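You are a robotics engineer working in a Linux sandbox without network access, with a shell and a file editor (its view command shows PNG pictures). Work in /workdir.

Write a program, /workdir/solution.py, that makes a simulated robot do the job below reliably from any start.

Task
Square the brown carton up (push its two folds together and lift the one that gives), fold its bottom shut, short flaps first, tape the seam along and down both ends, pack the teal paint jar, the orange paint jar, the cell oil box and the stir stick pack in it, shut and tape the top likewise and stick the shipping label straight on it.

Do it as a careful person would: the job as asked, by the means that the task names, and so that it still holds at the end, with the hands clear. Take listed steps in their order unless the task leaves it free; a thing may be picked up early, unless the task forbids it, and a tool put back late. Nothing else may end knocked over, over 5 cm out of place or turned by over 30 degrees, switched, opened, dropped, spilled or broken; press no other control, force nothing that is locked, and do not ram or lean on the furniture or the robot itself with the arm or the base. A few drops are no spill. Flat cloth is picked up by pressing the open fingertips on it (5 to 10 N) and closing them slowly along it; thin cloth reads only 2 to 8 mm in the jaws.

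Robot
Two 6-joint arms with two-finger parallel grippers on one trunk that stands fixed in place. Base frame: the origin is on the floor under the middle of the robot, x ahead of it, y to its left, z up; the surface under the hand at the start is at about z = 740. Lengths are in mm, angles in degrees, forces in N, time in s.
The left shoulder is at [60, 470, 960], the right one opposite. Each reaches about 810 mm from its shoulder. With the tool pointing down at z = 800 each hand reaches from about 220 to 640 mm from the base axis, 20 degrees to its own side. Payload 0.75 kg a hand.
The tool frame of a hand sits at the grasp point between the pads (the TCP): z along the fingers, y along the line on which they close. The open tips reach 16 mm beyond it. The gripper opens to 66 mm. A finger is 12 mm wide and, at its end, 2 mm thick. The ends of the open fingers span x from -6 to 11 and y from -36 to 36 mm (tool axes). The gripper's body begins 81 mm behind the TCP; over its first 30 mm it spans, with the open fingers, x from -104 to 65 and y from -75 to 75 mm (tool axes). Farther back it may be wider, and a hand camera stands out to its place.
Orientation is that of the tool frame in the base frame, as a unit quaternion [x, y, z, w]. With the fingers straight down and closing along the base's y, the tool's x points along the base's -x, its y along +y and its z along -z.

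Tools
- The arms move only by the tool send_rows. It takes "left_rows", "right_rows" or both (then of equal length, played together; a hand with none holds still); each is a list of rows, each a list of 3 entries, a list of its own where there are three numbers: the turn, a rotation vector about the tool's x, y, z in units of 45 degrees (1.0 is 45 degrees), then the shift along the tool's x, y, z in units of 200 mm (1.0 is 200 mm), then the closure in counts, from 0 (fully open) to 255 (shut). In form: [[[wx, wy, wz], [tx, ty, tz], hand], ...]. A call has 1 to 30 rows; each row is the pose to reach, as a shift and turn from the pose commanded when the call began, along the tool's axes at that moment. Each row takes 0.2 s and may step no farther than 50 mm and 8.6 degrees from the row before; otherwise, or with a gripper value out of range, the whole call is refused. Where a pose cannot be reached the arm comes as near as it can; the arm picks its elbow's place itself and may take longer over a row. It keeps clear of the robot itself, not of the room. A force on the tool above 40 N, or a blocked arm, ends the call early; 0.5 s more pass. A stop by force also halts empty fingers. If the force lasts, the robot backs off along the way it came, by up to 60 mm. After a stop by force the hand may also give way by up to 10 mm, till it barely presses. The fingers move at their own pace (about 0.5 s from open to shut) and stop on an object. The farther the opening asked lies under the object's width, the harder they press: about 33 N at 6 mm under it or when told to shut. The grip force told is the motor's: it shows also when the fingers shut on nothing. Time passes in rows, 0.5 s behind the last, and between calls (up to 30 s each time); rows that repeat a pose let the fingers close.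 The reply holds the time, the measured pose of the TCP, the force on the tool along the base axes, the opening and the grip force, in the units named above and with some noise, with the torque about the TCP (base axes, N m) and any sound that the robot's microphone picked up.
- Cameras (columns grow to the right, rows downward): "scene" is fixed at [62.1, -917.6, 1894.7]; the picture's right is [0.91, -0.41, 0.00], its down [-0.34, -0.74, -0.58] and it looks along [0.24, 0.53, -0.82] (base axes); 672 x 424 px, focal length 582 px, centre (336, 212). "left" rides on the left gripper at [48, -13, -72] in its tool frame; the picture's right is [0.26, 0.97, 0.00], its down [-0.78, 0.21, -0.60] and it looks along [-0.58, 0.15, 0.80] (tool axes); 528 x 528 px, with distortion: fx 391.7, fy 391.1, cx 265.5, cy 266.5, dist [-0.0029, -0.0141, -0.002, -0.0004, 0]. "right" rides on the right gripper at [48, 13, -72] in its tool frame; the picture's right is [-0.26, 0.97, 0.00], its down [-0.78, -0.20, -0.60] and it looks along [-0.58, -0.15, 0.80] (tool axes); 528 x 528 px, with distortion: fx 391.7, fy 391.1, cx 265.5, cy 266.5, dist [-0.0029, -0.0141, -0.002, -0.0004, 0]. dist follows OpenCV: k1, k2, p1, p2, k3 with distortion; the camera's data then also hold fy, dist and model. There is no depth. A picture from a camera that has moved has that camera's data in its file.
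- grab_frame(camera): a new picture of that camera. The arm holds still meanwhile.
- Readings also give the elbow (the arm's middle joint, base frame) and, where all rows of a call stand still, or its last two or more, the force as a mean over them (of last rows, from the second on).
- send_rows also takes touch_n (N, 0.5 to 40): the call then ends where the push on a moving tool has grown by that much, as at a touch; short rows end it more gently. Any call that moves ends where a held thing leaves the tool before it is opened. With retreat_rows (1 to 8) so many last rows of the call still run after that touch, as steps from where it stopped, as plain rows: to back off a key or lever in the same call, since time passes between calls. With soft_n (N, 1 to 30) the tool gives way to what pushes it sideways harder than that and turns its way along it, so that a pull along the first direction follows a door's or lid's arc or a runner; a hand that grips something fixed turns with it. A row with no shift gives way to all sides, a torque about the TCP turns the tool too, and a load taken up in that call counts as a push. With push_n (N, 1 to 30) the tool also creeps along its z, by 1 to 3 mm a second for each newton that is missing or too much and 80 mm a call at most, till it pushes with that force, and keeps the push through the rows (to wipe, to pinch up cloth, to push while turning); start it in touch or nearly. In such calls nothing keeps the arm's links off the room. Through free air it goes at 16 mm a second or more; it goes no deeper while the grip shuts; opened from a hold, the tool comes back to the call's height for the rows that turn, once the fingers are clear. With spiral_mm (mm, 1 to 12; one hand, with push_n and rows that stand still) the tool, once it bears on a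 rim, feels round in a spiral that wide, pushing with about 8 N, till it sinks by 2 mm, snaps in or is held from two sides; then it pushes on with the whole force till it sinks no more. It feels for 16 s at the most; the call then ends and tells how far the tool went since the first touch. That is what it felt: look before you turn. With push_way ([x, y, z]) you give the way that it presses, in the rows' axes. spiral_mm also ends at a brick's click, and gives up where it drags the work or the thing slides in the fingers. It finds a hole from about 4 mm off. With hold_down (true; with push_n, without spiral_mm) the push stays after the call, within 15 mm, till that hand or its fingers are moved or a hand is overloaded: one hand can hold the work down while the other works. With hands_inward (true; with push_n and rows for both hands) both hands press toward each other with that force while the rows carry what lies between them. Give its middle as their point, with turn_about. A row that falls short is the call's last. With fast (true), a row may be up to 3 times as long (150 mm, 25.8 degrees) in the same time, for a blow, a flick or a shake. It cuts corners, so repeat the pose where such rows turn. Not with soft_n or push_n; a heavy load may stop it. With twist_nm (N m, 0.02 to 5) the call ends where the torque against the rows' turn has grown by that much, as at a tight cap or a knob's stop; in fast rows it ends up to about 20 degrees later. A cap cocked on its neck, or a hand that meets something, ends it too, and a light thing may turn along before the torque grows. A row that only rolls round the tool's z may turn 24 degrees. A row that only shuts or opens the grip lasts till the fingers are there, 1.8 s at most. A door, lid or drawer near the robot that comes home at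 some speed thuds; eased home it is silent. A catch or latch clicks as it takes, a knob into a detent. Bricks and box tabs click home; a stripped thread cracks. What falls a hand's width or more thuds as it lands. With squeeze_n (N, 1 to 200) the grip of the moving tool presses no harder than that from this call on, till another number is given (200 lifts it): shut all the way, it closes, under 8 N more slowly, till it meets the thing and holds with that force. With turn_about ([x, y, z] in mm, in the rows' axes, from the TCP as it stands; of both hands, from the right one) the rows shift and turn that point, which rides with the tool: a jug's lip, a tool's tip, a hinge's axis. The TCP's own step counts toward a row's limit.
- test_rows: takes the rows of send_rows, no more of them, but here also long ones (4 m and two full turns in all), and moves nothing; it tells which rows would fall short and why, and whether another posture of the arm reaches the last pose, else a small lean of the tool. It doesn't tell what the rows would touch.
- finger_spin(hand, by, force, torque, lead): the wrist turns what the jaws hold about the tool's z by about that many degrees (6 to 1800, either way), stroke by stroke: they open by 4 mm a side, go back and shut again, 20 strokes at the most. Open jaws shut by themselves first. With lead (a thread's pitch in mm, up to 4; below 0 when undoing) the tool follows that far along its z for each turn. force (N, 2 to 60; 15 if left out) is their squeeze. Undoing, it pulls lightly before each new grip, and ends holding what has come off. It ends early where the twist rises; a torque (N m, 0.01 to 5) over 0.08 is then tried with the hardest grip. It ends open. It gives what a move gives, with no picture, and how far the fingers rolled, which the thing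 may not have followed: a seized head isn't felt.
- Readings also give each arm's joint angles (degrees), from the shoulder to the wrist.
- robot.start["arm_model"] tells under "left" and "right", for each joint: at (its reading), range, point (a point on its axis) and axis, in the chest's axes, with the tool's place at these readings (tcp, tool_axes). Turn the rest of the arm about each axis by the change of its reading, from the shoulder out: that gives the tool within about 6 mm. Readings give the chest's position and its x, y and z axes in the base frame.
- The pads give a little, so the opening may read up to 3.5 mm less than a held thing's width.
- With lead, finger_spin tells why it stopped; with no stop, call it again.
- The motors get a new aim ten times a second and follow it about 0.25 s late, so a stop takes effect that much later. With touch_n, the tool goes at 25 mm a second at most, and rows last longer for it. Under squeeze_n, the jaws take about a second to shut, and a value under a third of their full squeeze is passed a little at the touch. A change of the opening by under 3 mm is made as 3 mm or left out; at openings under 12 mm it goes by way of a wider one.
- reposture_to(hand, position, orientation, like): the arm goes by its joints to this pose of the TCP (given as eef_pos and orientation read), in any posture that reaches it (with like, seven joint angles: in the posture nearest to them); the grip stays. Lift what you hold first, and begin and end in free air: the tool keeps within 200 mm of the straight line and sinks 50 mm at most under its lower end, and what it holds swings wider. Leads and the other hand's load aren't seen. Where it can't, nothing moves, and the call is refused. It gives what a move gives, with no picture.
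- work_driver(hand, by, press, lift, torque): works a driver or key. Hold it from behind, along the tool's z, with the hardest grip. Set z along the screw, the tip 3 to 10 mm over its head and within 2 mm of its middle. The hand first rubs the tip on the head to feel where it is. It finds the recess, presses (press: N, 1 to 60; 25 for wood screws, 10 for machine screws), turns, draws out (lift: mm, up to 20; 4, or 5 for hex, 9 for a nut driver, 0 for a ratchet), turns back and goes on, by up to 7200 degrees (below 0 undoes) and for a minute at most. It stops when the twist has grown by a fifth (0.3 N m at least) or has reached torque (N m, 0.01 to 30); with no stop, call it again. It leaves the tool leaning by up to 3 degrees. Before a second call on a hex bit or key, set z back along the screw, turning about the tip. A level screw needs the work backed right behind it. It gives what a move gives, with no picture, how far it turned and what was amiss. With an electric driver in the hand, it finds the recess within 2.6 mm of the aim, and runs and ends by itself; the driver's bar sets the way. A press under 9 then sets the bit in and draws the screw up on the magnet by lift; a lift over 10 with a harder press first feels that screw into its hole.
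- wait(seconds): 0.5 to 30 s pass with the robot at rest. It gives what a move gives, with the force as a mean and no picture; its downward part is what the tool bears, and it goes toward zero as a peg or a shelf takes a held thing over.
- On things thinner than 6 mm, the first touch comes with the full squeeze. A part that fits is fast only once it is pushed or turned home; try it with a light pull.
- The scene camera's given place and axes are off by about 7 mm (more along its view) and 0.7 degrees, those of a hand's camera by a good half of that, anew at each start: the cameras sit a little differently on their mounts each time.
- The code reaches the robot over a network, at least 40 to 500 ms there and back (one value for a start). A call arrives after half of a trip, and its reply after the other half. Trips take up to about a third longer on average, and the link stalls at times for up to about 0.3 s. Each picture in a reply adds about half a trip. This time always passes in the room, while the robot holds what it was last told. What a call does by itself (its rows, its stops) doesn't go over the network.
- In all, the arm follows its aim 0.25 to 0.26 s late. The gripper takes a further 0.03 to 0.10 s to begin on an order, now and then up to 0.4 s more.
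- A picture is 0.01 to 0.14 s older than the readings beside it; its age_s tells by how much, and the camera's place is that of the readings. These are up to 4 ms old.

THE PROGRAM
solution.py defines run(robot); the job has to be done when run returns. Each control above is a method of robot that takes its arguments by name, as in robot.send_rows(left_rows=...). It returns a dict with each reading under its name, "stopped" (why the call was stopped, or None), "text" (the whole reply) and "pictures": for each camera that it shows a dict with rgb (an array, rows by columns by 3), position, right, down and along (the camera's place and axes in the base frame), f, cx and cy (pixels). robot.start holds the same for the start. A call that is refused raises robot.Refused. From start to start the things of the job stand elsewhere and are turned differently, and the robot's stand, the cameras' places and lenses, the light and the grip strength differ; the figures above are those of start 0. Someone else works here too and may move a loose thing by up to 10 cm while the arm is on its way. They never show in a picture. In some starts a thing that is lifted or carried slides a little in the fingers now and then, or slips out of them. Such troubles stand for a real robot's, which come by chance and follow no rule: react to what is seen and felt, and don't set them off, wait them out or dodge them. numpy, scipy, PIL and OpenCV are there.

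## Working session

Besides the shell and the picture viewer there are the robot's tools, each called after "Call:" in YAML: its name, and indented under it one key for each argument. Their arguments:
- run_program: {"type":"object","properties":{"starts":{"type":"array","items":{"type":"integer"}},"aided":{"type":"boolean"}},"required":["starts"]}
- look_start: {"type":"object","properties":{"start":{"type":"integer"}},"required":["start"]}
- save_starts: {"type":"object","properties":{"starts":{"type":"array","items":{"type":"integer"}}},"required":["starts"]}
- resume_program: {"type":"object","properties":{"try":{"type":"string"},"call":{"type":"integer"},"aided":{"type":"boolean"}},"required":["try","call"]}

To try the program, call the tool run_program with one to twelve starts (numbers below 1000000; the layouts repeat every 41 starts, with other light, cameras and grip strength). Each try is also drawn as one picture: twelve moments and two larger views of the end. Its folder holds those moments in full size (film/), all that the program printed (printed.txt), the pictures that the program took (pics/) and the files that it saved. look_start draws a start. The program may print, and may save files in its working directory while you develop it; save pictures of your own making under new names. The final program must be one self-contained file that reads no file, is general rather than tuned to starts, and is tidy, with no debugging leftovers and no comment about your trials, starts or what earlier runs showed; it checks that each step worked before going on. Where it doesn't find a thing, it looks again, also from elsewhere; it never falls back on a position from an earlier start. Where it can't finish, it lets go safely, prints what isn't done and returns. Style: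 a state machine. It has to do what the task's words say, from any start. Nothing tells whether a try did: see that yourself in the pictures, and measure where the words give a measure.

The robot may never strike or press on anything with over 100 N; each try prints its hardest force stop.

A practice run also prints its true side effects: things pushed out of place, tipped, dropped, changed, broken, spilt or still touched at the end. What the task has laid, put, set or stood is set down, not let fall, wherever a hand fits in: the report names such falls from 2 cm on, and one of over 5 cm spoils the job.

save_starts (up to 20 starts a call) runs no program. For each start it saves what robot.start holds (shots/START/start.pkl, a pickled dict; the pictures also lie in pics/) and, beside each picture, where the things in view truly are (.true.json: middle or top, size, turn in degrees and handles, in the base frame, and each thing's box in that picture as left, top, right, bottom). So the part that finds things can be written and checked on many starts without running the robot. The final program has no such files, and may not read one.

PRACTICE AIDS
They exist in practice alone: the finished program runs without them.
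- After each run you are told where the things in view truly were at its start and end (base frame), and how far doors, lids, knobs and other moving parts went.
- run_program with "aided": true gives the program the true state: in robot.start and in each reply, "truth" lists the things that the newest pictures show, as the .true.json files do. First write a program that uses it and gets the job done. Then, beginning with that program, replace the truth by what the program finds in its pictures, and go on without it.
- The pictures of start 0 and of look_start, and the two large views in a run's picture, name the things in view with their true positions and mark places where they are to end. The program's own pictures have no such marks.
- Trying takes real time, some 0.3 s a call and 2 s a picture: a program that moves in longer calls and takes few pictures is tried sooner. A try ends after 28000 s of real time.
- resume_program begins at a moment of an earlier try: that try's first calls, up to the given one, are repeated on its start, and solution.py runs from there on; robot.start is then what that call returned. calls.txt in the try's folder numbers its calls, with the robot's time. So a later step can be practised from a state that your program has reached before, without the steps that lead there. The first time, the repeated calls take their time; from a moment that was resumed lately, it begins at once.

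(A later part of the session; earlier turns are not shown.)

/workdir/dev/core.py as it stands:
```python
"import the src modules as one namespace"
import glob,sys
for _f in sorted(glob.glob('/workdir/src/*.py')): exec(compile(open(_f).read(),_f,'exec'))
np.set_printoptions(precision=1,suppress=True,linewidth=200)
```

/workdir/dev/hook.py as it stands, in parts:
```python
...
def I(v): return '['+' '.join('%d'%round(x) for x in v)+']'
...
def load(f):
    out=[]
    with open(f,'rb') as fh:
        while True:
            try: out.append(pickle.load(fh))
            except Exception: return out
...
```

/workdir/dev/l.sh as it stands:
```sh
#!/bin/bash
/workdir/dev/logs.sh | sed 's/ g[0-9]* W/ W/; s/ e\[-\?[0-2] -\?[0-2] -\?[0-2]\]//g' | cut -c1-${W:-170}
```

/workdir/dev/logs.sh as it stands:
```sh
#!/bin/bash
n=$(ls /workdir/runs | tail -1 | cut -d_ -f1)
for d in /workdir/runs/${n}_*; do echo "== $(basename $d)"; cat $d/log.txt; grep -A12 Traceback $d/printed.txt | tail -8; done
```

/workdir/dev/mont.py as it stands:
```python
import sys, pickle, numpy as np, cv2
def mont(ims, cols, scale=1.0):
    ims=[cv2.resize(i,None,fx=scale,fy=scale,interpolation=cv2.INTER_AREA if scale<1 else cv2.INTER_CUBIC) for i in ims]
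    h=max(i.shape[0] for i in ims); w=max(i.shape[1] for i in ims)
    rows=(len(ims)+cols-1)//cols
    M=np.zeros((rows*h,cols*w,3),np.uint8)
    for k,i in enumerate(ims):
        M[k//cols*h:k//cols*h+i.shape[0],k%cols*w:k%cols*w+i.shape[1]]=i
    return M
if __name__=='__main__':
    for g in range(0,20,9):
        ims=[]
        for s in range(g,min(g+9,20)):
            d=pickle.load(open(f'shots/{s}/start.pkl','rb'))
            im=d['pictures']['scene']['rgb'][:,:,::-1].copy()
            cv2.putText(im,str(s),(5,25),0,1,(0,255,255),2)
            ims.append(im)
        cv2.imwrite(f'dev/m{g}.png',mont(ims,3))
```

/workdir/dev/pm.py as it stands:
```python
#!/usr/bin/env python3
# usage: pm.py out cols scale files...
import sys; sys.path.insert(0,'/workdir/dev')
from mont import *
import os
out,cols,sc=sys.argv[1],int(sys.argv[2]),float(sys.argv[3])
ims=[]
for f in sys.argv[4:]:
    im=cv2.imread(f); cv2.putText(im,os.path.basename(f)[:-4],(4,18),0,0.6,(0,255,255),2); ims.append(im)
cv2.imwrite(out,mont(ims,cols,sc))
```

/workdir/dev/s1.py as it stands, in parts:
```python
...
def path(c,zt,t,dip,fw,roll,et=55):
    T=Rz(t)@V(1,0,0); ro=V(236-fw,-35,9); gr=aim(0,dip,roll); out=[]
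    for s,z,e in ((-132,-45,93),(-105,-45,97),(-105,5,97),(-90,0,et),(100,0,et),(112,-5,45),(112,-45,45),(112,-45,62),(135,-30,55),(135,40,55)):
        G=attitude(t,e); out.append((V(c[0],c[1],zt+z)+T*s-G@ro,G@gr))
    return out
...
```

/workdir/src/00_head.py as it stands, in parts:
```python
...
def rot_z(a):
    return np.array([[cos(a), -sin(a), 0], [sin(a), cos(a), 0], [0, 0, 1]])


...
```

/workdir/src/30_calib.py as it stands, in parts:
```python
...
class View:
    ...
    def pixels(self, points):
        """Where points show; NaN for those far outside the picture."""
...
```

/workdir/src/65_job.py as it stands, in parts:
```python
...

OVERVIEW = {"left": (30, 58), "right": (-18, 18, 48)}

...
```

Call:
run_program:
  starts: [46,58,63,68,74,79]
  aided: true

```text
start 46: the program ran to its end; ended at 187 s after 83 calls; force stops 0; side effects: none; picture: runs/102_start46/film.png
truly, at the start (base frame, mm): brown carton middle [457.0, -317.0, 742.0], turned -59.0 degrees; teal paint jar middle [445.0, 121.0, 769.0], turned -96.0 degrees; brown carton inside top [419.0, -340.0, 818.0], turned -59.0 degrees; orange paint jar middle [434.0, 21.0, 769.0], turned -96.0 degrees; cell oil box middle [347.0, 146.0, 766.0], turned -96.0 degrees; stir stick pack middle [336.0, 44.0, 761.0], turned -96.0 degrees; shipping label middle [564.0, -69.0, 815.0], turned -80.0 degrees; order board middle [385.0, 77.0, 744.0], turned -96.0 degrees; brown carton left bottom flap middle [369.0, -335.0, 748.0], turned to 0.0 degrees (shut 90.0, open 0.0); brown carton front bottom flap middle [381.0, -362.0, 742.0], turned to 0.0 degrees (shut 90.0, open 0.0); brown carton left wall middle [441.0, -291.0, 748.0], turned to 2.0 degrees (shut 90.0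, open 0.0); rumpled yellow t-shirt middle [607.0, 133.0, 776.0], its own corners (two of the hem, then the upper outer ends) [[607.0, 213.0, 742.0], [618.0, 140.0, 742.0], [515.0, 86.0, 741.0], [690.0, 188.0, 741.0]], the middle of its top edge [594.0, 51.0, 745.0], 19% lying open; label feeder middle [589.0, -65.0, 777.0], turned -80.0 degrees; brown carton left top flap middle [514.0, -247.0, 748.0], turned to 0.0 degrees (shut 90.0, open 0.0); brown carton front top flap middle [533.0, -271.0, 742.0], turned to 0.0 degrees (shut 90.0, open 0.0); brown carton back bottom flap middle [458.0, -491.0, 751.0], turned to 0.0 degrees (shut 90.0, open 0.0)
truly, at the end (base frame, mm): brown carton middle [457.0, -317.0, 742.0], turned -59.0 degrees; teal paint jar middle [445.0, 121.0, 769.0], turned -96.0 degrees; brown carton inside top [419.0, -340.0, 818.0], turned -59.0 degrees; orange paint jar middle [434.0, 21.0, 769.0], turned -96.0 degrees; cell oil box middle [347.0, 146.0, 766.0], turned -96.0 degrees; stir stick pack middle [336.0, 44.0, 761.0], turned -96.0 degrees; shipping label middle [564.0, -69.0, 815.0], turned -80.0 degrees; brown carton back bottom flap middle [458.0, -491.0, 751.0], turned to 0.0 degrees (shut 90.0, open 0.0); brown carton front bottom flap middle [381.0, -362.0, 742.0], turned to 0.0 degrees (shut 90.0, open 0.0); brown carton right bottom flap middle [477.0, -515.0, 744.0], turned to -0.0 degrees (shut 90.0, open 0.0); brown carton left bottom flap middle [369.0, -335.0, 748.0], turned to 0.0 degrees (shut 90.0, open 0.0); brown carton back wall middle [534.0, -445.0, 751.0], turned to 178.0 degrees (shut 90.0, open 0.0); brown carton left wall middle [441.0, -291.0, 748.0], turned to 2.0 degrees (shut 90.0, open 0.0)
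truly, parts that move: brown carton left bottom flap turns from 90 (shut) to 0 (open) degrees: 0 at the start, 0 to 0 on the way, 0 at the end; brown carton front bottom flap turns from 90 (shut) to 0 (open) degrees: 0 at the start, 0 to 0 on the way, 0 at the end; brown carton left wall turns from 90 (shut) to 0 (open) degrees: 2 at the start, 2 to 2 on the way, 2 at the end; brown carton left top flap turns from 90 (shut) to 0 (open) degrees: 0 at the start, 0 to 0 on the way, 0 at the end; brown carton front top flap turns from 90 (shut) to 0 (open) degrees: 0 at the start, 0 to 0 on the way, 0 at the end; brown carton back bottom flap turns from 90 (shut) to 0 (open) degrees: 0 at the start, 0 to 0 on the way, 0 at the end; brown carton right bottom flap turns from 90 (shut) to 0 (open) degrees: -0 at the start, -0 to -0 on the way, -0 at the end; brown carton back wall turns from 90 (shut) to 0 (open) degrees: 178 at the start, 178 to 178 on the way, 178 at the end

start 58: the program ran to its end; ended at 181 s after 83 calls; force stops 0; side effects: none; picture: runs/102_start58/film.png
truly, at the start (base frame, mm): brown carton middle [446.0, -241.0, 742.0], turned -112.0 degrees; teal paint jar middle [429.0, 70.0, 769.0], turned -79.0 degrees; brown carton inside top [405.0, -224.0, 818.0], turned -112.0 degrees; orange paint jar middle [449.0, -28.0, 769.0], turned -79.0 degrees; cell oil box middle [328.0, 65.0, 766.0], turned -79.0 degrees; stir stick pack middle [349.0, -36.0, 761.0], turned -79.0 degrees; shipping label middle [582.0, -40.0, 815.0], turned -69.0 degrees; order board middle [385.0, 10.0, 744.0], turned -79.0 degrees; brown carton back top flap middle [471.0, -414.0, 751.0], turned to 0.0 degrees (shut 90.0, open 0.0);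 brown carton back wall middle [389.0, -380.0, 751.0], turned to 178.0 degrees (shut 90.0, open 0.0); brown carton right top flap middle [456.0, -440.0, 744.0], turned to -0.0 degrees (shut 90.0, open 0.0); brown carton right wall middle [377.0, -408.0, 744.0], turned to 2.0 degrees (shut 90.0, open 0.0); brown carton front top flap middle [528.0, -275.0, 742.0], turned to 0.0 degrees (shut 90.0, open 0.0); brown carton left top flap middle [536.0, -246.0, 748.0], turned to 0.0 degrees (shut 90.0, open 0.0); brown carton back bottom flap middle [307.0, -346.0, 751.0], turned to 0.0 degrees (shut 90.0, open 0.0); brown carton left wall middle [457.0, -213.0, 748.0], turned to 2.0 degrees (shut 90.0, open 0.0)
truly, at the end (base frame, mm): brown carton middle [446.0, -241.0, 742.0], turned -112.0 degrees; teal paint jar middle [429.0, 70.0, 769.0], turned -79.0 degrees; brown carton inside top [405.0, -224.0, 818.0], turned -112.0 degrees; orange paint jar middle [449.0, -28.0, 769.0], turned -79.0 degrees; cell oil box middle [328.0, 65.0, 766.0], turned -79.0 degrees; stir stick pack middle [349.0, -36.0, 761.0], turned -79.0 degrees; shipping label middle [582.0, -40.0, 815.0], turned -69.0 degrees; brown carton back wall middle [389.0, -380.0, 751.0], turned to 178.0 degrees (shut 90.0, open 0.0); brown carton right wall middle [377.0, -408.0, 744.0], turned to 2.0 degrees (shut 90.0, open 0.0); brown carton right top flap middle [456.0, -440.0, 744.0], turned to -0.0 degrees (shut 90.0, open 0.0); brown carton back top flap middle [471.0, -414.0, 751.0], turned to 0.0 degrees (shut 90.0, open 0.0); brown carton right bottom flap middle [299.0, -375.0, 744.0], turned to -0.0 degrees (shut 90.0, open 0.0); brown carton back bottom flap middle [307.0, -346.0, 751.0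], turned to 0.0 degrees (shut 90.0, open 0.0); red tape gun middle [448.0, -648.0, 777.0], turned 18.0 degrees; tape gun board middle [452.0, -657.0, 744.0], turned -74.0 degrees
truly, parts that move: brown carton back top flap turns from 90 (shut) to 0 (open) degrees: 0 at the start, 0 to 0 on the way, 0 at the end; brown carton back wall turns from 90 (shut) to 0 (open) degrees: 178 at the start, 178 to 178 on the way, 178 at the end; brown carton right top flap turns from 90 (shut) to 0 (open) degrees: -0 at the start, -0 to -0 on the way, -0 at the end; brown carton right wall turns from 90 (shut) to 0 (open) degrees: 2 at the start, 2 to 2 on the way, 2 at the end; brown carton front top flap turns from 90 (shut) to 0 (open) degrees: 0 at the start, 0 to 0 on the way, 0 at the end; brown carton left top flap turns from 90 (shut) to 0 (open) degrees: 0 at the start, 0 to 0 on the way, 0 at the end; brown carton back bottom flap turns from 90 (shut) to 0 (open) degrees: 0 at the start, 0 to 0 on the way, 0 at the end; brown carton left wall turns from 90 (shut) to 0 (open) degrees: 2 at the start, 2 to 2 on the way, 2 at the end

start 63: the program ran to its end; ended at 189 s after 83 calls; force stops 0; side effects: none; picture: runs/102_start63/film.png
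truly, at the start (base frame, mm): brown carton middle [407.0, -249.0, 742.0], turned -62.0 degrees; teal paint jar middle [340.0, 240.0, 769.0], turned -17.0 degrees; brown carton inside top [368.0, -270.0, 818.0], turned -62.0 degrees; orange paint jar middle [436.0, 211.0, 769.0], turned -17.0 degrees; cell oil box middle [297.0, 149.0, 766.0], turned -17.0 degrees; stir stick pack middle [396.0, 119.0, 761.0], turned -17.0 degrees; shipping label middle [575.0, 5.0, 815.0], turned -74.0 degrees; brown carton left wall middle [393.0, -223.0, 748.0], turned to 2.0 degrees (shut 90.0, open 0.0); brown carton left bottom flap middle [318.0, -262.0, 748.0], turned to 0.0 degrees (shut 90.0, open 0.0); order board middle [373.0, 173.0, 744.0], turned -17.0 degrees; brown carton left top flap middle [468.0, -183.0, 748.0], turned to 0.0 degrees (shut 90.0, open 0.0); brown carton front bottom flap middle [329.0, -291.0, 742.0], turned to 0.0 degrees (shut 90.0, open 0.0); brown carton front top flap middle [486.0, -207.0, 742.0], turned to 0.0 degrees (shut 90.0, open 0.0); brown carton back wall middle [478.0, -382.0, 751.0], turned to 178.0 degrees (shut 90.0, open 0.0); brown carton back bottom flap middle [399.0, -423.0, 751.0], turned to 0.0 degrees (shut 90.0, open 0.0); brown carton back top flap middle [556.0, -340.0, 751.0], turned to 0.0 degrees (shut 90.0, open 0.0)
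truly, at the end (base frame, mm): brown carton middle [407.0, -249.0, 742.0], turned -62.0 degrees; teal paint jar middle [340.0, 240.0, 769.0], turned -17.0 degrees; brown carton inside top [368.0, -270.0, 818.0], turned -62.0 degrees; orange paint jar middle [436.0, 211.0, 769.0], turned -17.0 degrees; cell oil box middle [297.0, 149.0, 766.0], turned -17.0 degrees; stir stick pack middle [396.0, 119.0, 761.0], turned -17.0 degrees; shipping label middle [575.0, 5.0, 815.0], turned -74.0 degrees; brown carton back bottom flap middle [399.0, -423.0, 751.0], turned to 0.0 degrees (shut 90.0, open 0.0); red tape gun middle [449.0, -616.0, 777.0], turned -2.0 degrees; brown carton back wall middle [478.0, -382.0, 751.0], turned to 178.0 degrees (shut 90.0, open 0.0); tape gun board middle [450.0, -625.0, 744.0], turned -94.0 degrees; brown carton front bottom flap middle [329.0, -291.0, 742.0], turned to 0.0 degrees (shut 90.0, open 0.0); brown carton left bottom flap middle [318.0, -262.0, 748.0], turned to 0.0 degrees (shut 90.0, open 0.0); brown carton back top flap middle [556.0, -340.0, 751.0], turned to 0.0 degrees (shut 90.0, open 0.0)
truly, parts that move: brown carton left wall turns from 90 (shut) to 0 (open) degrees: 2 at the start, 2 to 2 on the way, 2 at the end; brown carton left bottom flap turns from 90 (shut) to 0 (open) degrees: 0 at the start, 0 to 0 on the way, 0 at the end; brown carton left top flap turns from 90 (shut) to 0 (open) degrees: 0 at the start, 0 to 0 on the way, 0 at the end; brown carton front bottom flap turns from 90 (shut) to 0 (open) degrees: 0 at the start, 0 to 0 on the way, 0 at the end; brown carton front top flap turns from 90 (shut) to 0 (open) degrees: 0 at the start, 0 to 0 on the way, 0 at the end; brown carton back wall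 turns from 90 (shut) to 0 (open) degrees: 178 at the start, 178 to 178 on the way, 178 at the end; brown carton back bottom flap turns from 90 (shut) to 0 (open) degrees: 0 at the start, 0 to 0 on the way, 0 at the end; brown carton back top flap turns from 90 (shut) to 0 (open) degrees: 0 at the start, 0 to 0 on the way, 0 at the end

start 68: the program ran to its end; ended at 170 s after 83 calls; force stops 0; side effects: none; picture: runs/102_start68/film.png
truly, at the start (base frame, mm): brown carton middle [358.0, -359.0, 742.0], turned -77.0 degrees; teal paint jar middle [431.0, 28.0, 769.0], turned -88.0 degrees; brown carton inside top [315.0, -368.0, 818.0], turned -77.0 degrees; orange paint jar middle [435.0, -72.0, 769.0], turned -88.0 degrees; cell oil box middle [331.0, 39.0, 766.0], turned -88.0 degrees; stir stick pack middle [335.0, -64.0, 761.0], turned -88.0 degrees; shipping label middle [553.0, -119.0, 815.0], turned -98.0 degrees; order board middle [378.0, -24.0, 744.0], turned -88.0 degrees; brown carton left bottom flap middle [269.0, -348.0, 748.0], turned to 0.0 degrees (shut 90.0, open 0.0); brown carton front bottom flap middle [272.0, -378.0, 742.0], turned to 0.0 degrees (shut 90.0, open 0.0); brown carton left wall middle [352.0, -329.0, 748.0], turned to 2.0 degrees (shut 90.0, open 0.0); brown carton left top flap middle [435.0, -311.0, 748.0], turned to 0.0 degrees (shut 90.0, open 0.0); brown carton back bottom flap middle [304.0, -524.0, 751.0], turned to 0.0 degrees (shut 90.0, open 0.0); brown carton front top flap middle [445.0, -339.0, 742.0], turned to 0.0 degrees (shut 90.0, open 0.0); brown carton back wall middle [391.0, -505.0, 751.0], turned to 178.0 degrees (shut 90.0, open 0.0); brown carton right bottom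 flap middle [315.0, -553.0, 744.0], turned to -0.0 degrees (shut 90.0, open 0.0)
truly, at the end (base frame, mm): brown carton middle [358.0, -359.0, 742.0], turned -77.0 degrees; teal paint jar middle [431.0, 28.0, 769.0], turned -88.0 degrees; brown carton inside top [315.0, -368.0, 818.0], turned -77.0 degrees; orange paint jar middle [435.0, -72.0, 769.0], turned -88.0 degrees; cell oil box middle [331.0, 39.0, 766.0], turned -88.0 degrees; stir stick pack middle [335.0, -64.0, 761.0], turned -88.0 degrees; shipping label middle [553.0, -119.0, 815.0], turned -98.0 degrees; brown carton back wall middle [391.0, -505.0, 751.0], turned to 178.0 degrees (shut 90.0, open 0.0); brown carton back bottom flap middle [304.0, -524.0, 751.0], turned to 0.0 degrees (shut 90.0, open 0.0); brown carton right wall middle [398.0, -535.0, 744.0], turned to 2.0 degrees (shut 90.0, open 0.0); brown carton back top flap middle [478.0, -486.0, 751.0], turned to 0.0 degrees (shut 90.0, open 0.0); brown carton right bottom flap middle [315.0, -553.0, 744.0], turned to -0.0 degrees (shut 90.0, open 0.0); brown carton right top flap middle [480.0, -516.0, 744.0], turned to -0.0 degrees (shut 90.0, open 0.0); brown carton left wall middle [352.0, -329.0, 748.0], turned to 2.0 degrees (shut 90.0, open 0.0); brown carton front bottom flap middle [272.0, -378.0, 742.0], turned to 0.0 degrees (shut 90.0, open 0.0); brown carton left bottom flap middle [269.0, -348.0, 748.0], turned to 0.0 degrees (shut 90.0, open 0.0)
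truly, parts that move: brown carton left bottom flap turns from 90 (shut) to 0 (open) degrees: 0 at the start, 0 to 0 on the way, 0 at the end; brown carton front bottom flap turns from 90 (shut) to 0 (open) degrees: 0 at the start, 0 to 0 on the way, 0 at the end; brown carton left wall turns from 90 (shut) to 0 (open) degrees: 2 at the start, 2 to 2 on the way, 2 at the end; brown carton left top flap turns from 90 (shut) to 0 (open) degrees: 0 at the start, 0 to 0 on the way, 0 at the end; brown carton back bottom flap turns from 90 (shut) to 0 (open) degrees: 0 at the start, 0 to 0 on the way, 0 at the end; brown carton front top flap turns from 90 (shut) to 0 (open) degrees: 0 at the start, 0 to 0 on the way, 0 at the end; brown carton back wall turns from 90 (shut) to 0 (open) degrees: 178 at the start, 178 to 178 on the way, 178 at the end; brown carton right bottom flap turns from 90 (shut) to 0 (open) degrees: -0 at the start, -0 to -0 on the way, -0 at the end

start 74: the program ran to its end; ended at 187 s after 83 calls; force stops 0; side effects: none; picture: runs/102_start74/film.png
truly, at the start (base frame, mm): brown carton middle [436.0, -271.0, 742.0], turned 1.0 degrees; teal paint jar middle [302.0, 136.0, 769.0], turned 14.0 degrees; brown carton inside top [437.0, -316.0, 818.0], turned 1.0 degrees; orange paint jar middle [399.0, 160.0, 769.0], turned 14.0 degrees; cell oil box middle [312.0, 35.0, 766.0], turned 14.0 degrees; stir stick pack middle [412.0, 60.0, 761.0], turned 14.0 degrees; shipping label middle [578.0, -34.0, 815.0], turned -101.0 degrees; brown carton left bottom flap middle [407.0, -356.0, 748.0], turned to 0.0 degrees (shut 90.0, open 0.0); brown carton left wall middle [406.0, -271.0, 748.0], turned to 2.0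 degrees (shut 90.0, open 0.0); brown carton front bottom flap middle [437.0, -360.0, 742.0], turned to 0.0 degrees (shut 90.0, open 0.0); brown carton left top flap middle [405.0, -186.0, 748.0], turned to 0.0 degrees (shut 90.0, open 0.0); brown carton front top flap middle [435.0, -182.0, 742.0], turned to 0.0 degrees (shut 90.0, open 0.0); brown carton back bottom flap middle [587.0, -358.0, 751.0], turned to 0.0 degrees (shut 90.0, open 0.0); order board middle [364.0, 95.0, 744.0], turned 14.0 degrees; brown carton back wall middle [586.0, -269.0, 751.0], turned to 178.0 degrees (shut 90.0, open 0.0); brown carton right bottom flap middle [617.0, -354.0, 744.0], turned to -0.0 degrees (shut 90.0, open 0.0)
truly, at the end (base frame, mm): brown carton middle [436.0, -271.0, 742.0], turned 1.0 degrees; teal paint jar middle [302.0, 136.0, 769.0], turned 14.0 degrees; brown carton inside top [437.0, -316.0, 818.0], turned 1.0 degrees; orange paint jar middle [399.0, 160.0, 769.0], turned 14.0 degrees; cell oil box middle [312.0, 35.0, 766.0], turned 14.0 degrees; stir stick pack middle [412.0, 60.0, 761.0], turned 14.0 degrees; shipping label middle [578.0, -34.0, 815.0], turned -101.0 degrees; brown carton left bottom flap middle [407.0, -356.0, 748.0], turned to 0.0 degrees (shut 90.0, open 0.0); brown carton front bottom flap middle [437.0, -360.0, 742.0], turned to 0.0 degrees (shut 90.0, open 0.0); red tape gun middle [449.0, -695.0, 777.0], turned 23.0 degrees; brown carton left wall middle [406.0, -271.0, 748.0], turned to 2.0 degrees (shut 90.0, open 0.0); brown carton back bottom flap middle [587.0, -358.0, 751.0], turned to 0.0 degrees (shut 90.0, open 0.0)
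truly, parts that move: brown carton left bottom flap turns from 90 (shut) to 0 (open) degrees: 0 at the start, 0 to 0 on the way, 0 at the end; brown carton left wall turns from 90 (shut) to 0 (open) degrees: 2 at the start, 2 to 2 on the way, 2 at the end; brown carton front bottom flap turns from 90 (shut) to 0 (open) degrees: 0 at the start, 0 to 0 on the way, 0 at the end; brown carton left top flap turns from 90 (shut) to 0 (open) degrees: 0 at the start, 0 to 0 on the way, 0 at the end; brown carton front top flap turns from 90 (shut) to 0 (open) degrees: 0 at the start, 0 to 0 on the way, 0 at the end; brown carton back bottom flap turns from 90 (shut) to 0 (open) degrees: 0 at the start, 0 to 0 on the way, 0 at the end; brown carton back wall turns from 90 (shut) to 0 (open) degrees: 178 at the start, 178 to 178 on the way, 178 at the end; brown carton right bottom flap turns from 90 (shut) to 0 (open) degrees: -0 at the start, -0 to -0 on the way, -0 at the end

start 79: the program ran to its end; ended at 184 s after 83 calls; force stops 0; side effects: none; picture: runs/102_start79/film.png
truly, at the start (base frame, mm): brown carton middle [404.0, -241.0, 742.0], turned -95.0 degrees; teal paint jar middle [477.0, 38.0, 769.0], turned -89.0 degrees; brown carton inside top [360.0, -237.0, 818.0], turned -95.0 degrees; orange paint jar middle [479.0, -62.0, 769.0], turned -89.0 degrees; cell oil box middle [377.0, 51.0, 766.0], turned -89.0 degrees; stir stick pack middle [379.0, -52.0, 761.0], turned -89.0 degrees; shipping label middle [620.0, -70.0, 815.0], turned -55.0 degrees; brown carton back wall middle [392.0, -390.0, 751.0], turned to 178.0 degrees (shut 90.0, open 0.0); brown carton back bottom flap middle [304.0, -383.0, 751.0], turned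 to 0.0 degrees (shut 90.0, open 0.0); brown carton right wall middle [390.0, -420.0, 744.0], turned to 2.0 degrees (shut 90.0, open 0.0); brown carton right bottom flap middle [305.0, -413.0, 744.0], turned to -0.0 degrees (shut 90.0, open 0.0); brown carton back top flap middle [481.0, -397.0, 751.0], turned to 0.0 degrees (shut 90.0, open 0.0); order board middle [423.0, -13.0, 744.0], turned -89.0 degrees; brown carton right top flap middle [475.0, -427.0, 744.0], turned to -0.0 degrees (shut 90.0, open 0.0); brown carton front bottom flap middle [316.0, -234.0, 742.0], turned to 0.0 degrees (shut 90.0, open 0.0); brown carton left wall middle [407.0, -211.0, 748.0], turned to 2.0 degrees (shut 90.0, open 0.0)
truly, at the end (base frame, mm): brown carton middle [404.0, -241.0, 742.0], turned -95.0 degrees; teal paint jar middle [477.0, 38.0, 769.0], turned -89.0 degrees; brown carton inside top [360.0, -237.0, 818.0], turned -95.0 degrees; orange paint jar middle [479.0, -62.0, 769.0], turned -89.0 degrees; cell oil box middle [377.0, 51.0, 766.0], turned -89.0 degrees; stir stick pack middle [379.0, -52.0, 761.0], turned -89.0 degrees; shipping label middle [620.0, -70.0, 815.0], turned -55.0 degrees; brown carton back wall middle [392.0, -390.0, 751.0], turned to 178.0 degrees (shut 90.0, open 0.0); brown carton right wall middle [390.0, -420.0, 744.0], turned to 2.0 degrees (shut 90.0, open 0.0); brown carton back bottom flap middle [304.0, -383.0, 751.0], turned to 0.0 degrees (shut 90.0, open 0.0); brown carton right bottom flap middle [305.0, -413.0, 744.0], turned to -0.0 degrees (shut 90.0, open 0.0); brown carton back top flap middle [481.0, -397.0, 751.0], turned to 0.0 degrees (shut 90.0, open 0.0); brown carton right top flap middle [475.0, -427.0, 744.0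], turned to -0.0 degrees (shut 90.0, open 0.0); red tape gun middle [489.0, -614.0, 777.0], turned 14.0 degrees; tape gun board middle [493.0, -622.0, 744.0], turned -78.0 degrees
truly, parts that move: brown carton back wall turns from 90 (shut) to 0 (open) degrees: 178 at the start, 178 to 178 on the way, 178 at the end; brown carton back bottom flap turns from 90 (shut) to 0 (open) degrees: 0 at the start, 0 to 0 on the way, 0 at the end; brown carton right wall turns from 90 (shut) to 0 (open) degrees: 2 at the start, 2 to 2 on the way, 2 at the end; brown carton right bottom flap turns from 90 (shut) to 0 (open) degrees: -0 at the start, -0 to -0 on the way, -0 at the end; brown carton back top flap turns from 90 (shut) to 0 (open) degrees: 0 at the start, 0 to 0 on the way, 0 at the end; brown carton right top flap turns from 90 (shut) to 0 (open) degrees: -0 at the start, -0 to -0 on the way, -0 at the end; brown carton front bottom flap turns from 90 (shut) to 0 (open) degrees: 0 at the start, 0 to 0 on the way, 0 at the end; brown carton left wall turns from 90 (shut) to 0 (open) degrees: 2 at the start, 2 to 2 on the way, 2 at the end
```

```bash
cd /workdir; W=40 dev/l.sh | tr '\n' ' '; d=$(ls -d runs/*start46 | tail -1); python3 dev/pm.py /tmp/m.png 5 0.55 $(ls $d/L*t.png | tail -5)
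```

```text
== 102_start46 agree 0.84 sd 0.02 [ 1.3 -0.   0.1 -2.5  83 == 102_start58 agree 0.85 sd 0.01 [-0.4  0.2  0.2  1.7  83 == 102_start63 agree 0.85 sd 0.02 [ 0.2  0.4 -0.1  0.2  83 == 102_start68 agree 0.86 sd 0.01 [-0.9 -0.  -0.3  2.5  83 == 102_start74 agree 0.87 sd 0.02 [ 0.7  0.4 -0.3 -1.1  83 == 102_start79 agree 0.85 sd 0.02 [-0.4 -0.3 -0.2  2.5  83 
```

View /tmp/m.png

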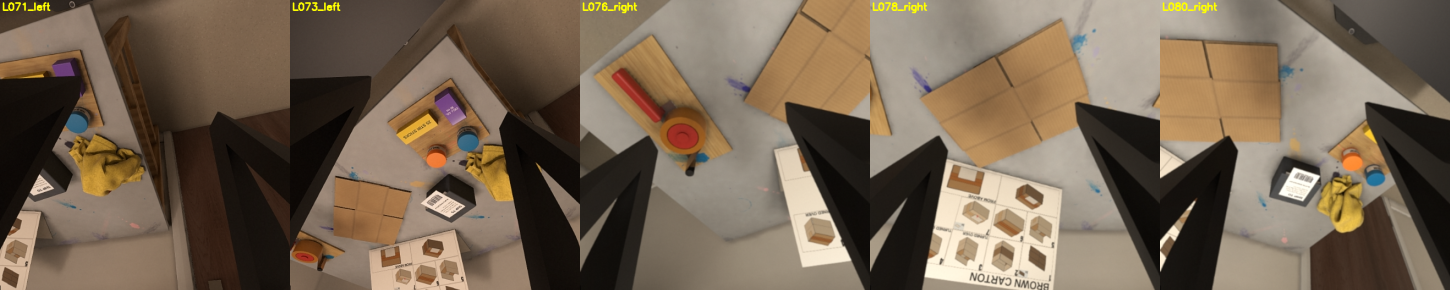

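```bash
cd /workdir && sed -i 's/OVERVIEW = {"left": (30, 58)/OVERVIEW = {"left": (48, 70)/' src/65_job.py && cat > src/40_vision.py <<'EOF'
# ---------------------------------------------------------------- seeing

def grid(height, step=4):
    """Points over the part of the table that matters."""
    x, y = np.mgrid[180:760:step, -900:480:step]
    return np.stack([x, y, np.full(x.shape, TABLE + height)], -1)


def sample(image, pixels, outside=0):
    where = np.nan_to_num(pixels, nan=-9).astype(np.float32)
    return cv2.remap(image, where.reshape(len(where), -1, 2), None,
                     cv2.INTER_NEAREST, borderValue=outside
                     ).reshape(pixels.shape[:-1] + image.shape[2:])


def table_colour(views):
    """The colour in which a camera shows the grey table."""
    places = grid(0, 12)[10:37, 15:92]
    colours = np.vstack([sample(view.rgb, view.pixels(places)).reshape(-1, 3)
                         for view in views]).astype(float)
    colours = colours[colours.min(1) > .5 * np.percentile(colours.min(1), 97)]
    blueness = colours[:, 2] / colours[:, 0]
    return np.median(colours[blueness > np.percentile(blueness, 40)], axis=0)


EOF
cat > dev/vt.py <<'EOF'
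import sys,time; sys.path.insert(0,'/workdir/dev')
from hook import *
RUNS=['102_start%d'%s for s in (46,58,63,68,74,79)]
def views(run):
    fs=sorted(glob.glob(f'/workdir/runs/{run}/L*.pkl')); vs=[view(f) for f in fs]
    for v,(c,p) in zip(vs,pickle.load(open(f'/workdir/runs/{run}/cal.pkl','rb'))): v.pose=p
    for c in ('left','right',None):
        own=[v for v in vs if (v.arm and v.arm.name)==c]; g=table_colour([v for v in vs[:31] if v in own])
        for v in own: v.grey=g
    return vs[31:],pickle.load(open(f'/workdir/runs/{run}/T.pkl','rb'))
EOF
python3 - <<'EOF'
import sys; sys.path.insert(0,'dev')
from vt import *
from mont import mont
S={}; ims=[]
for r in RUNS:
    vs,T=views(r); print(r,[I(v.grey) for v in (vs[0],vs[2],vs[5])])
    for v in vs:
        hsv=cv2.cvtColor(cv2.GaussianBlur((v.rgb/v.grey).astype(np.float32),(0,0),.7),cv2.COLOR_RGB2HSV)
        def add(n,c,half,yaw=0):
            p=c+np.random.uniform(-1,1,(150,3))*vec(*half,0)@rot_z(yaw).T; h=sample(hsv,v.pixels(p)); S.setdefault(n,[]).append(h[h[:,2]>.42])
        for n,half in (('teal paint jar',(10,10)),('orange paint jar',(10,10)),('cell oil box',(8,25)),('stir stick pack',(40,10)),('shipping label',(28,45)),('back wall',(90,110))):
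            t=T[n]; add(n,vec(*t['centre'][:2],t.get('foot_top_z',[0,752])[1]),half,t.get('yaw',T['inside']['yaw']))
        t=T['order board']; add('board',vec(*t['centre'])+4*UP,(90,6),t['yaw'])
        t=T['red tape gun']; add('handle',vec(*t['handles'][0])+17*UP,(45,4),t['yaw']); add('hub',vec(*t['handles'][0])+rot_z(t['yaw'])@vec(134,25,27),(15,15))
        add('table',vec(700,-750,740),(80,60))
    for v in vs[1:2]:
        hsv=cv2.cvtColor(cv2.GaussianBlur((v.rgb/v.grey).astype(np.float32),(0,0),.7),cv2.COLOR_RGB2HSV)
        ims.append(cv2.applyColorMap((np.digitize(hsv[...,1],[.15,.25,.32,.4,.62])*51).astype(np.uint8),cv2.COLORMAP_JET)*(hsv[...,2:]>.3))
np.set_printoptions(precision=2)
for n,l in S.items():
    h=np.vstack(l); h[:,0]=(h[:,0]+30)%360-30; print(n[:8],*[np.percentile(h[:,k],[8,25,50,75,95]).round(2 if k else 0) for k in range(3)])
print(T['red tape gun'])
cv2.imwrite('/tmp/m.png',mont(ims[:5],5,.55))
EOF
```

```text
102_start46 ['[163 142 126]', '[165 155 142]', '[161 155 145]']
102_start58 ['[161 150 139]', '[162 150 139]', '[162 146 132]']
102_start63 ['[177 166 150]', '[174 167 153]', '[180 164 148]']
102_start68 ['[157 158 145]', '[184 181 171]', '[164 165 159]']
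102_start74 ['[140 139 135]', '[162 160 153]', '[157 153 145]']
102_start79 ['[162 154 145]', '[180 167 155]', '[162 148 132]']
teal pai [203. 204. 205. 206. 207.] [0.61 0.65 0.71 0.81 0.83] [1.   1.03 1.1  1.17 1.21]
orange p [25. 26. 27. 27. 33.] [0.64 0.67 0.71 0.76 0.81] [1.38 1.42 1.48 1.54 1.69]
cell oil [258. 262. 265. 266. 267.] [0.33 0.42 0.53 0.58 0.61] [1.02 1.07 1.15 1.22 1.39]
stir sti [48. 48. 50. 52. 58.] [0.47 0.6  0.72 0.77 0.8 ] [1.03 1.19 1.35 1.45 1.52]
shipping [193. 200. 208. 219. 238.] [0.02 0.03 0.06 0.1  0.14] [1.06 1.33 1.51 1.64 1.75]
back wal [32. 33. 34. 35. 37.] [0.38 0.41 0.42 0.43 0.45] [0.77 0.89 0.98 1.06 1.16]
board [ 32.  35.  36.  40. 266.] [0.34 0.41 0.44 0.47 0.62] [0.71 1.   1.05 1.11 1.29]
handle [2. 3. 4. 4. 5.] [0.41 0.6  0.69 0.72 0.73] [0.81 0.87 0.95 1.   1.09]
hub [2. 3. 4. 4. 7.] [0.59 0.64 0.71 0.73 0.76] [0.82 0.9  0.98 1.03 1.09]
table [ 30.  58. 167. 193. 228.] [0.01 0.01 0.02 0.03 0.08] [0.85 0.89 0.94 0.99 1.07]
{'name': 'red tape gun', 'centre': [np.float64(489.0), np.float64(-614.0), np.float64(777.0)], 'size': [307.0, 125.0, 58.0], 'yaw': 14.0, 'tilt': 0, 'foot_top_z': [748.0, 806.0], 'handles': [[403.0, -653.0, 777.0]], 'fixed': 1, 'n': 83}
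```

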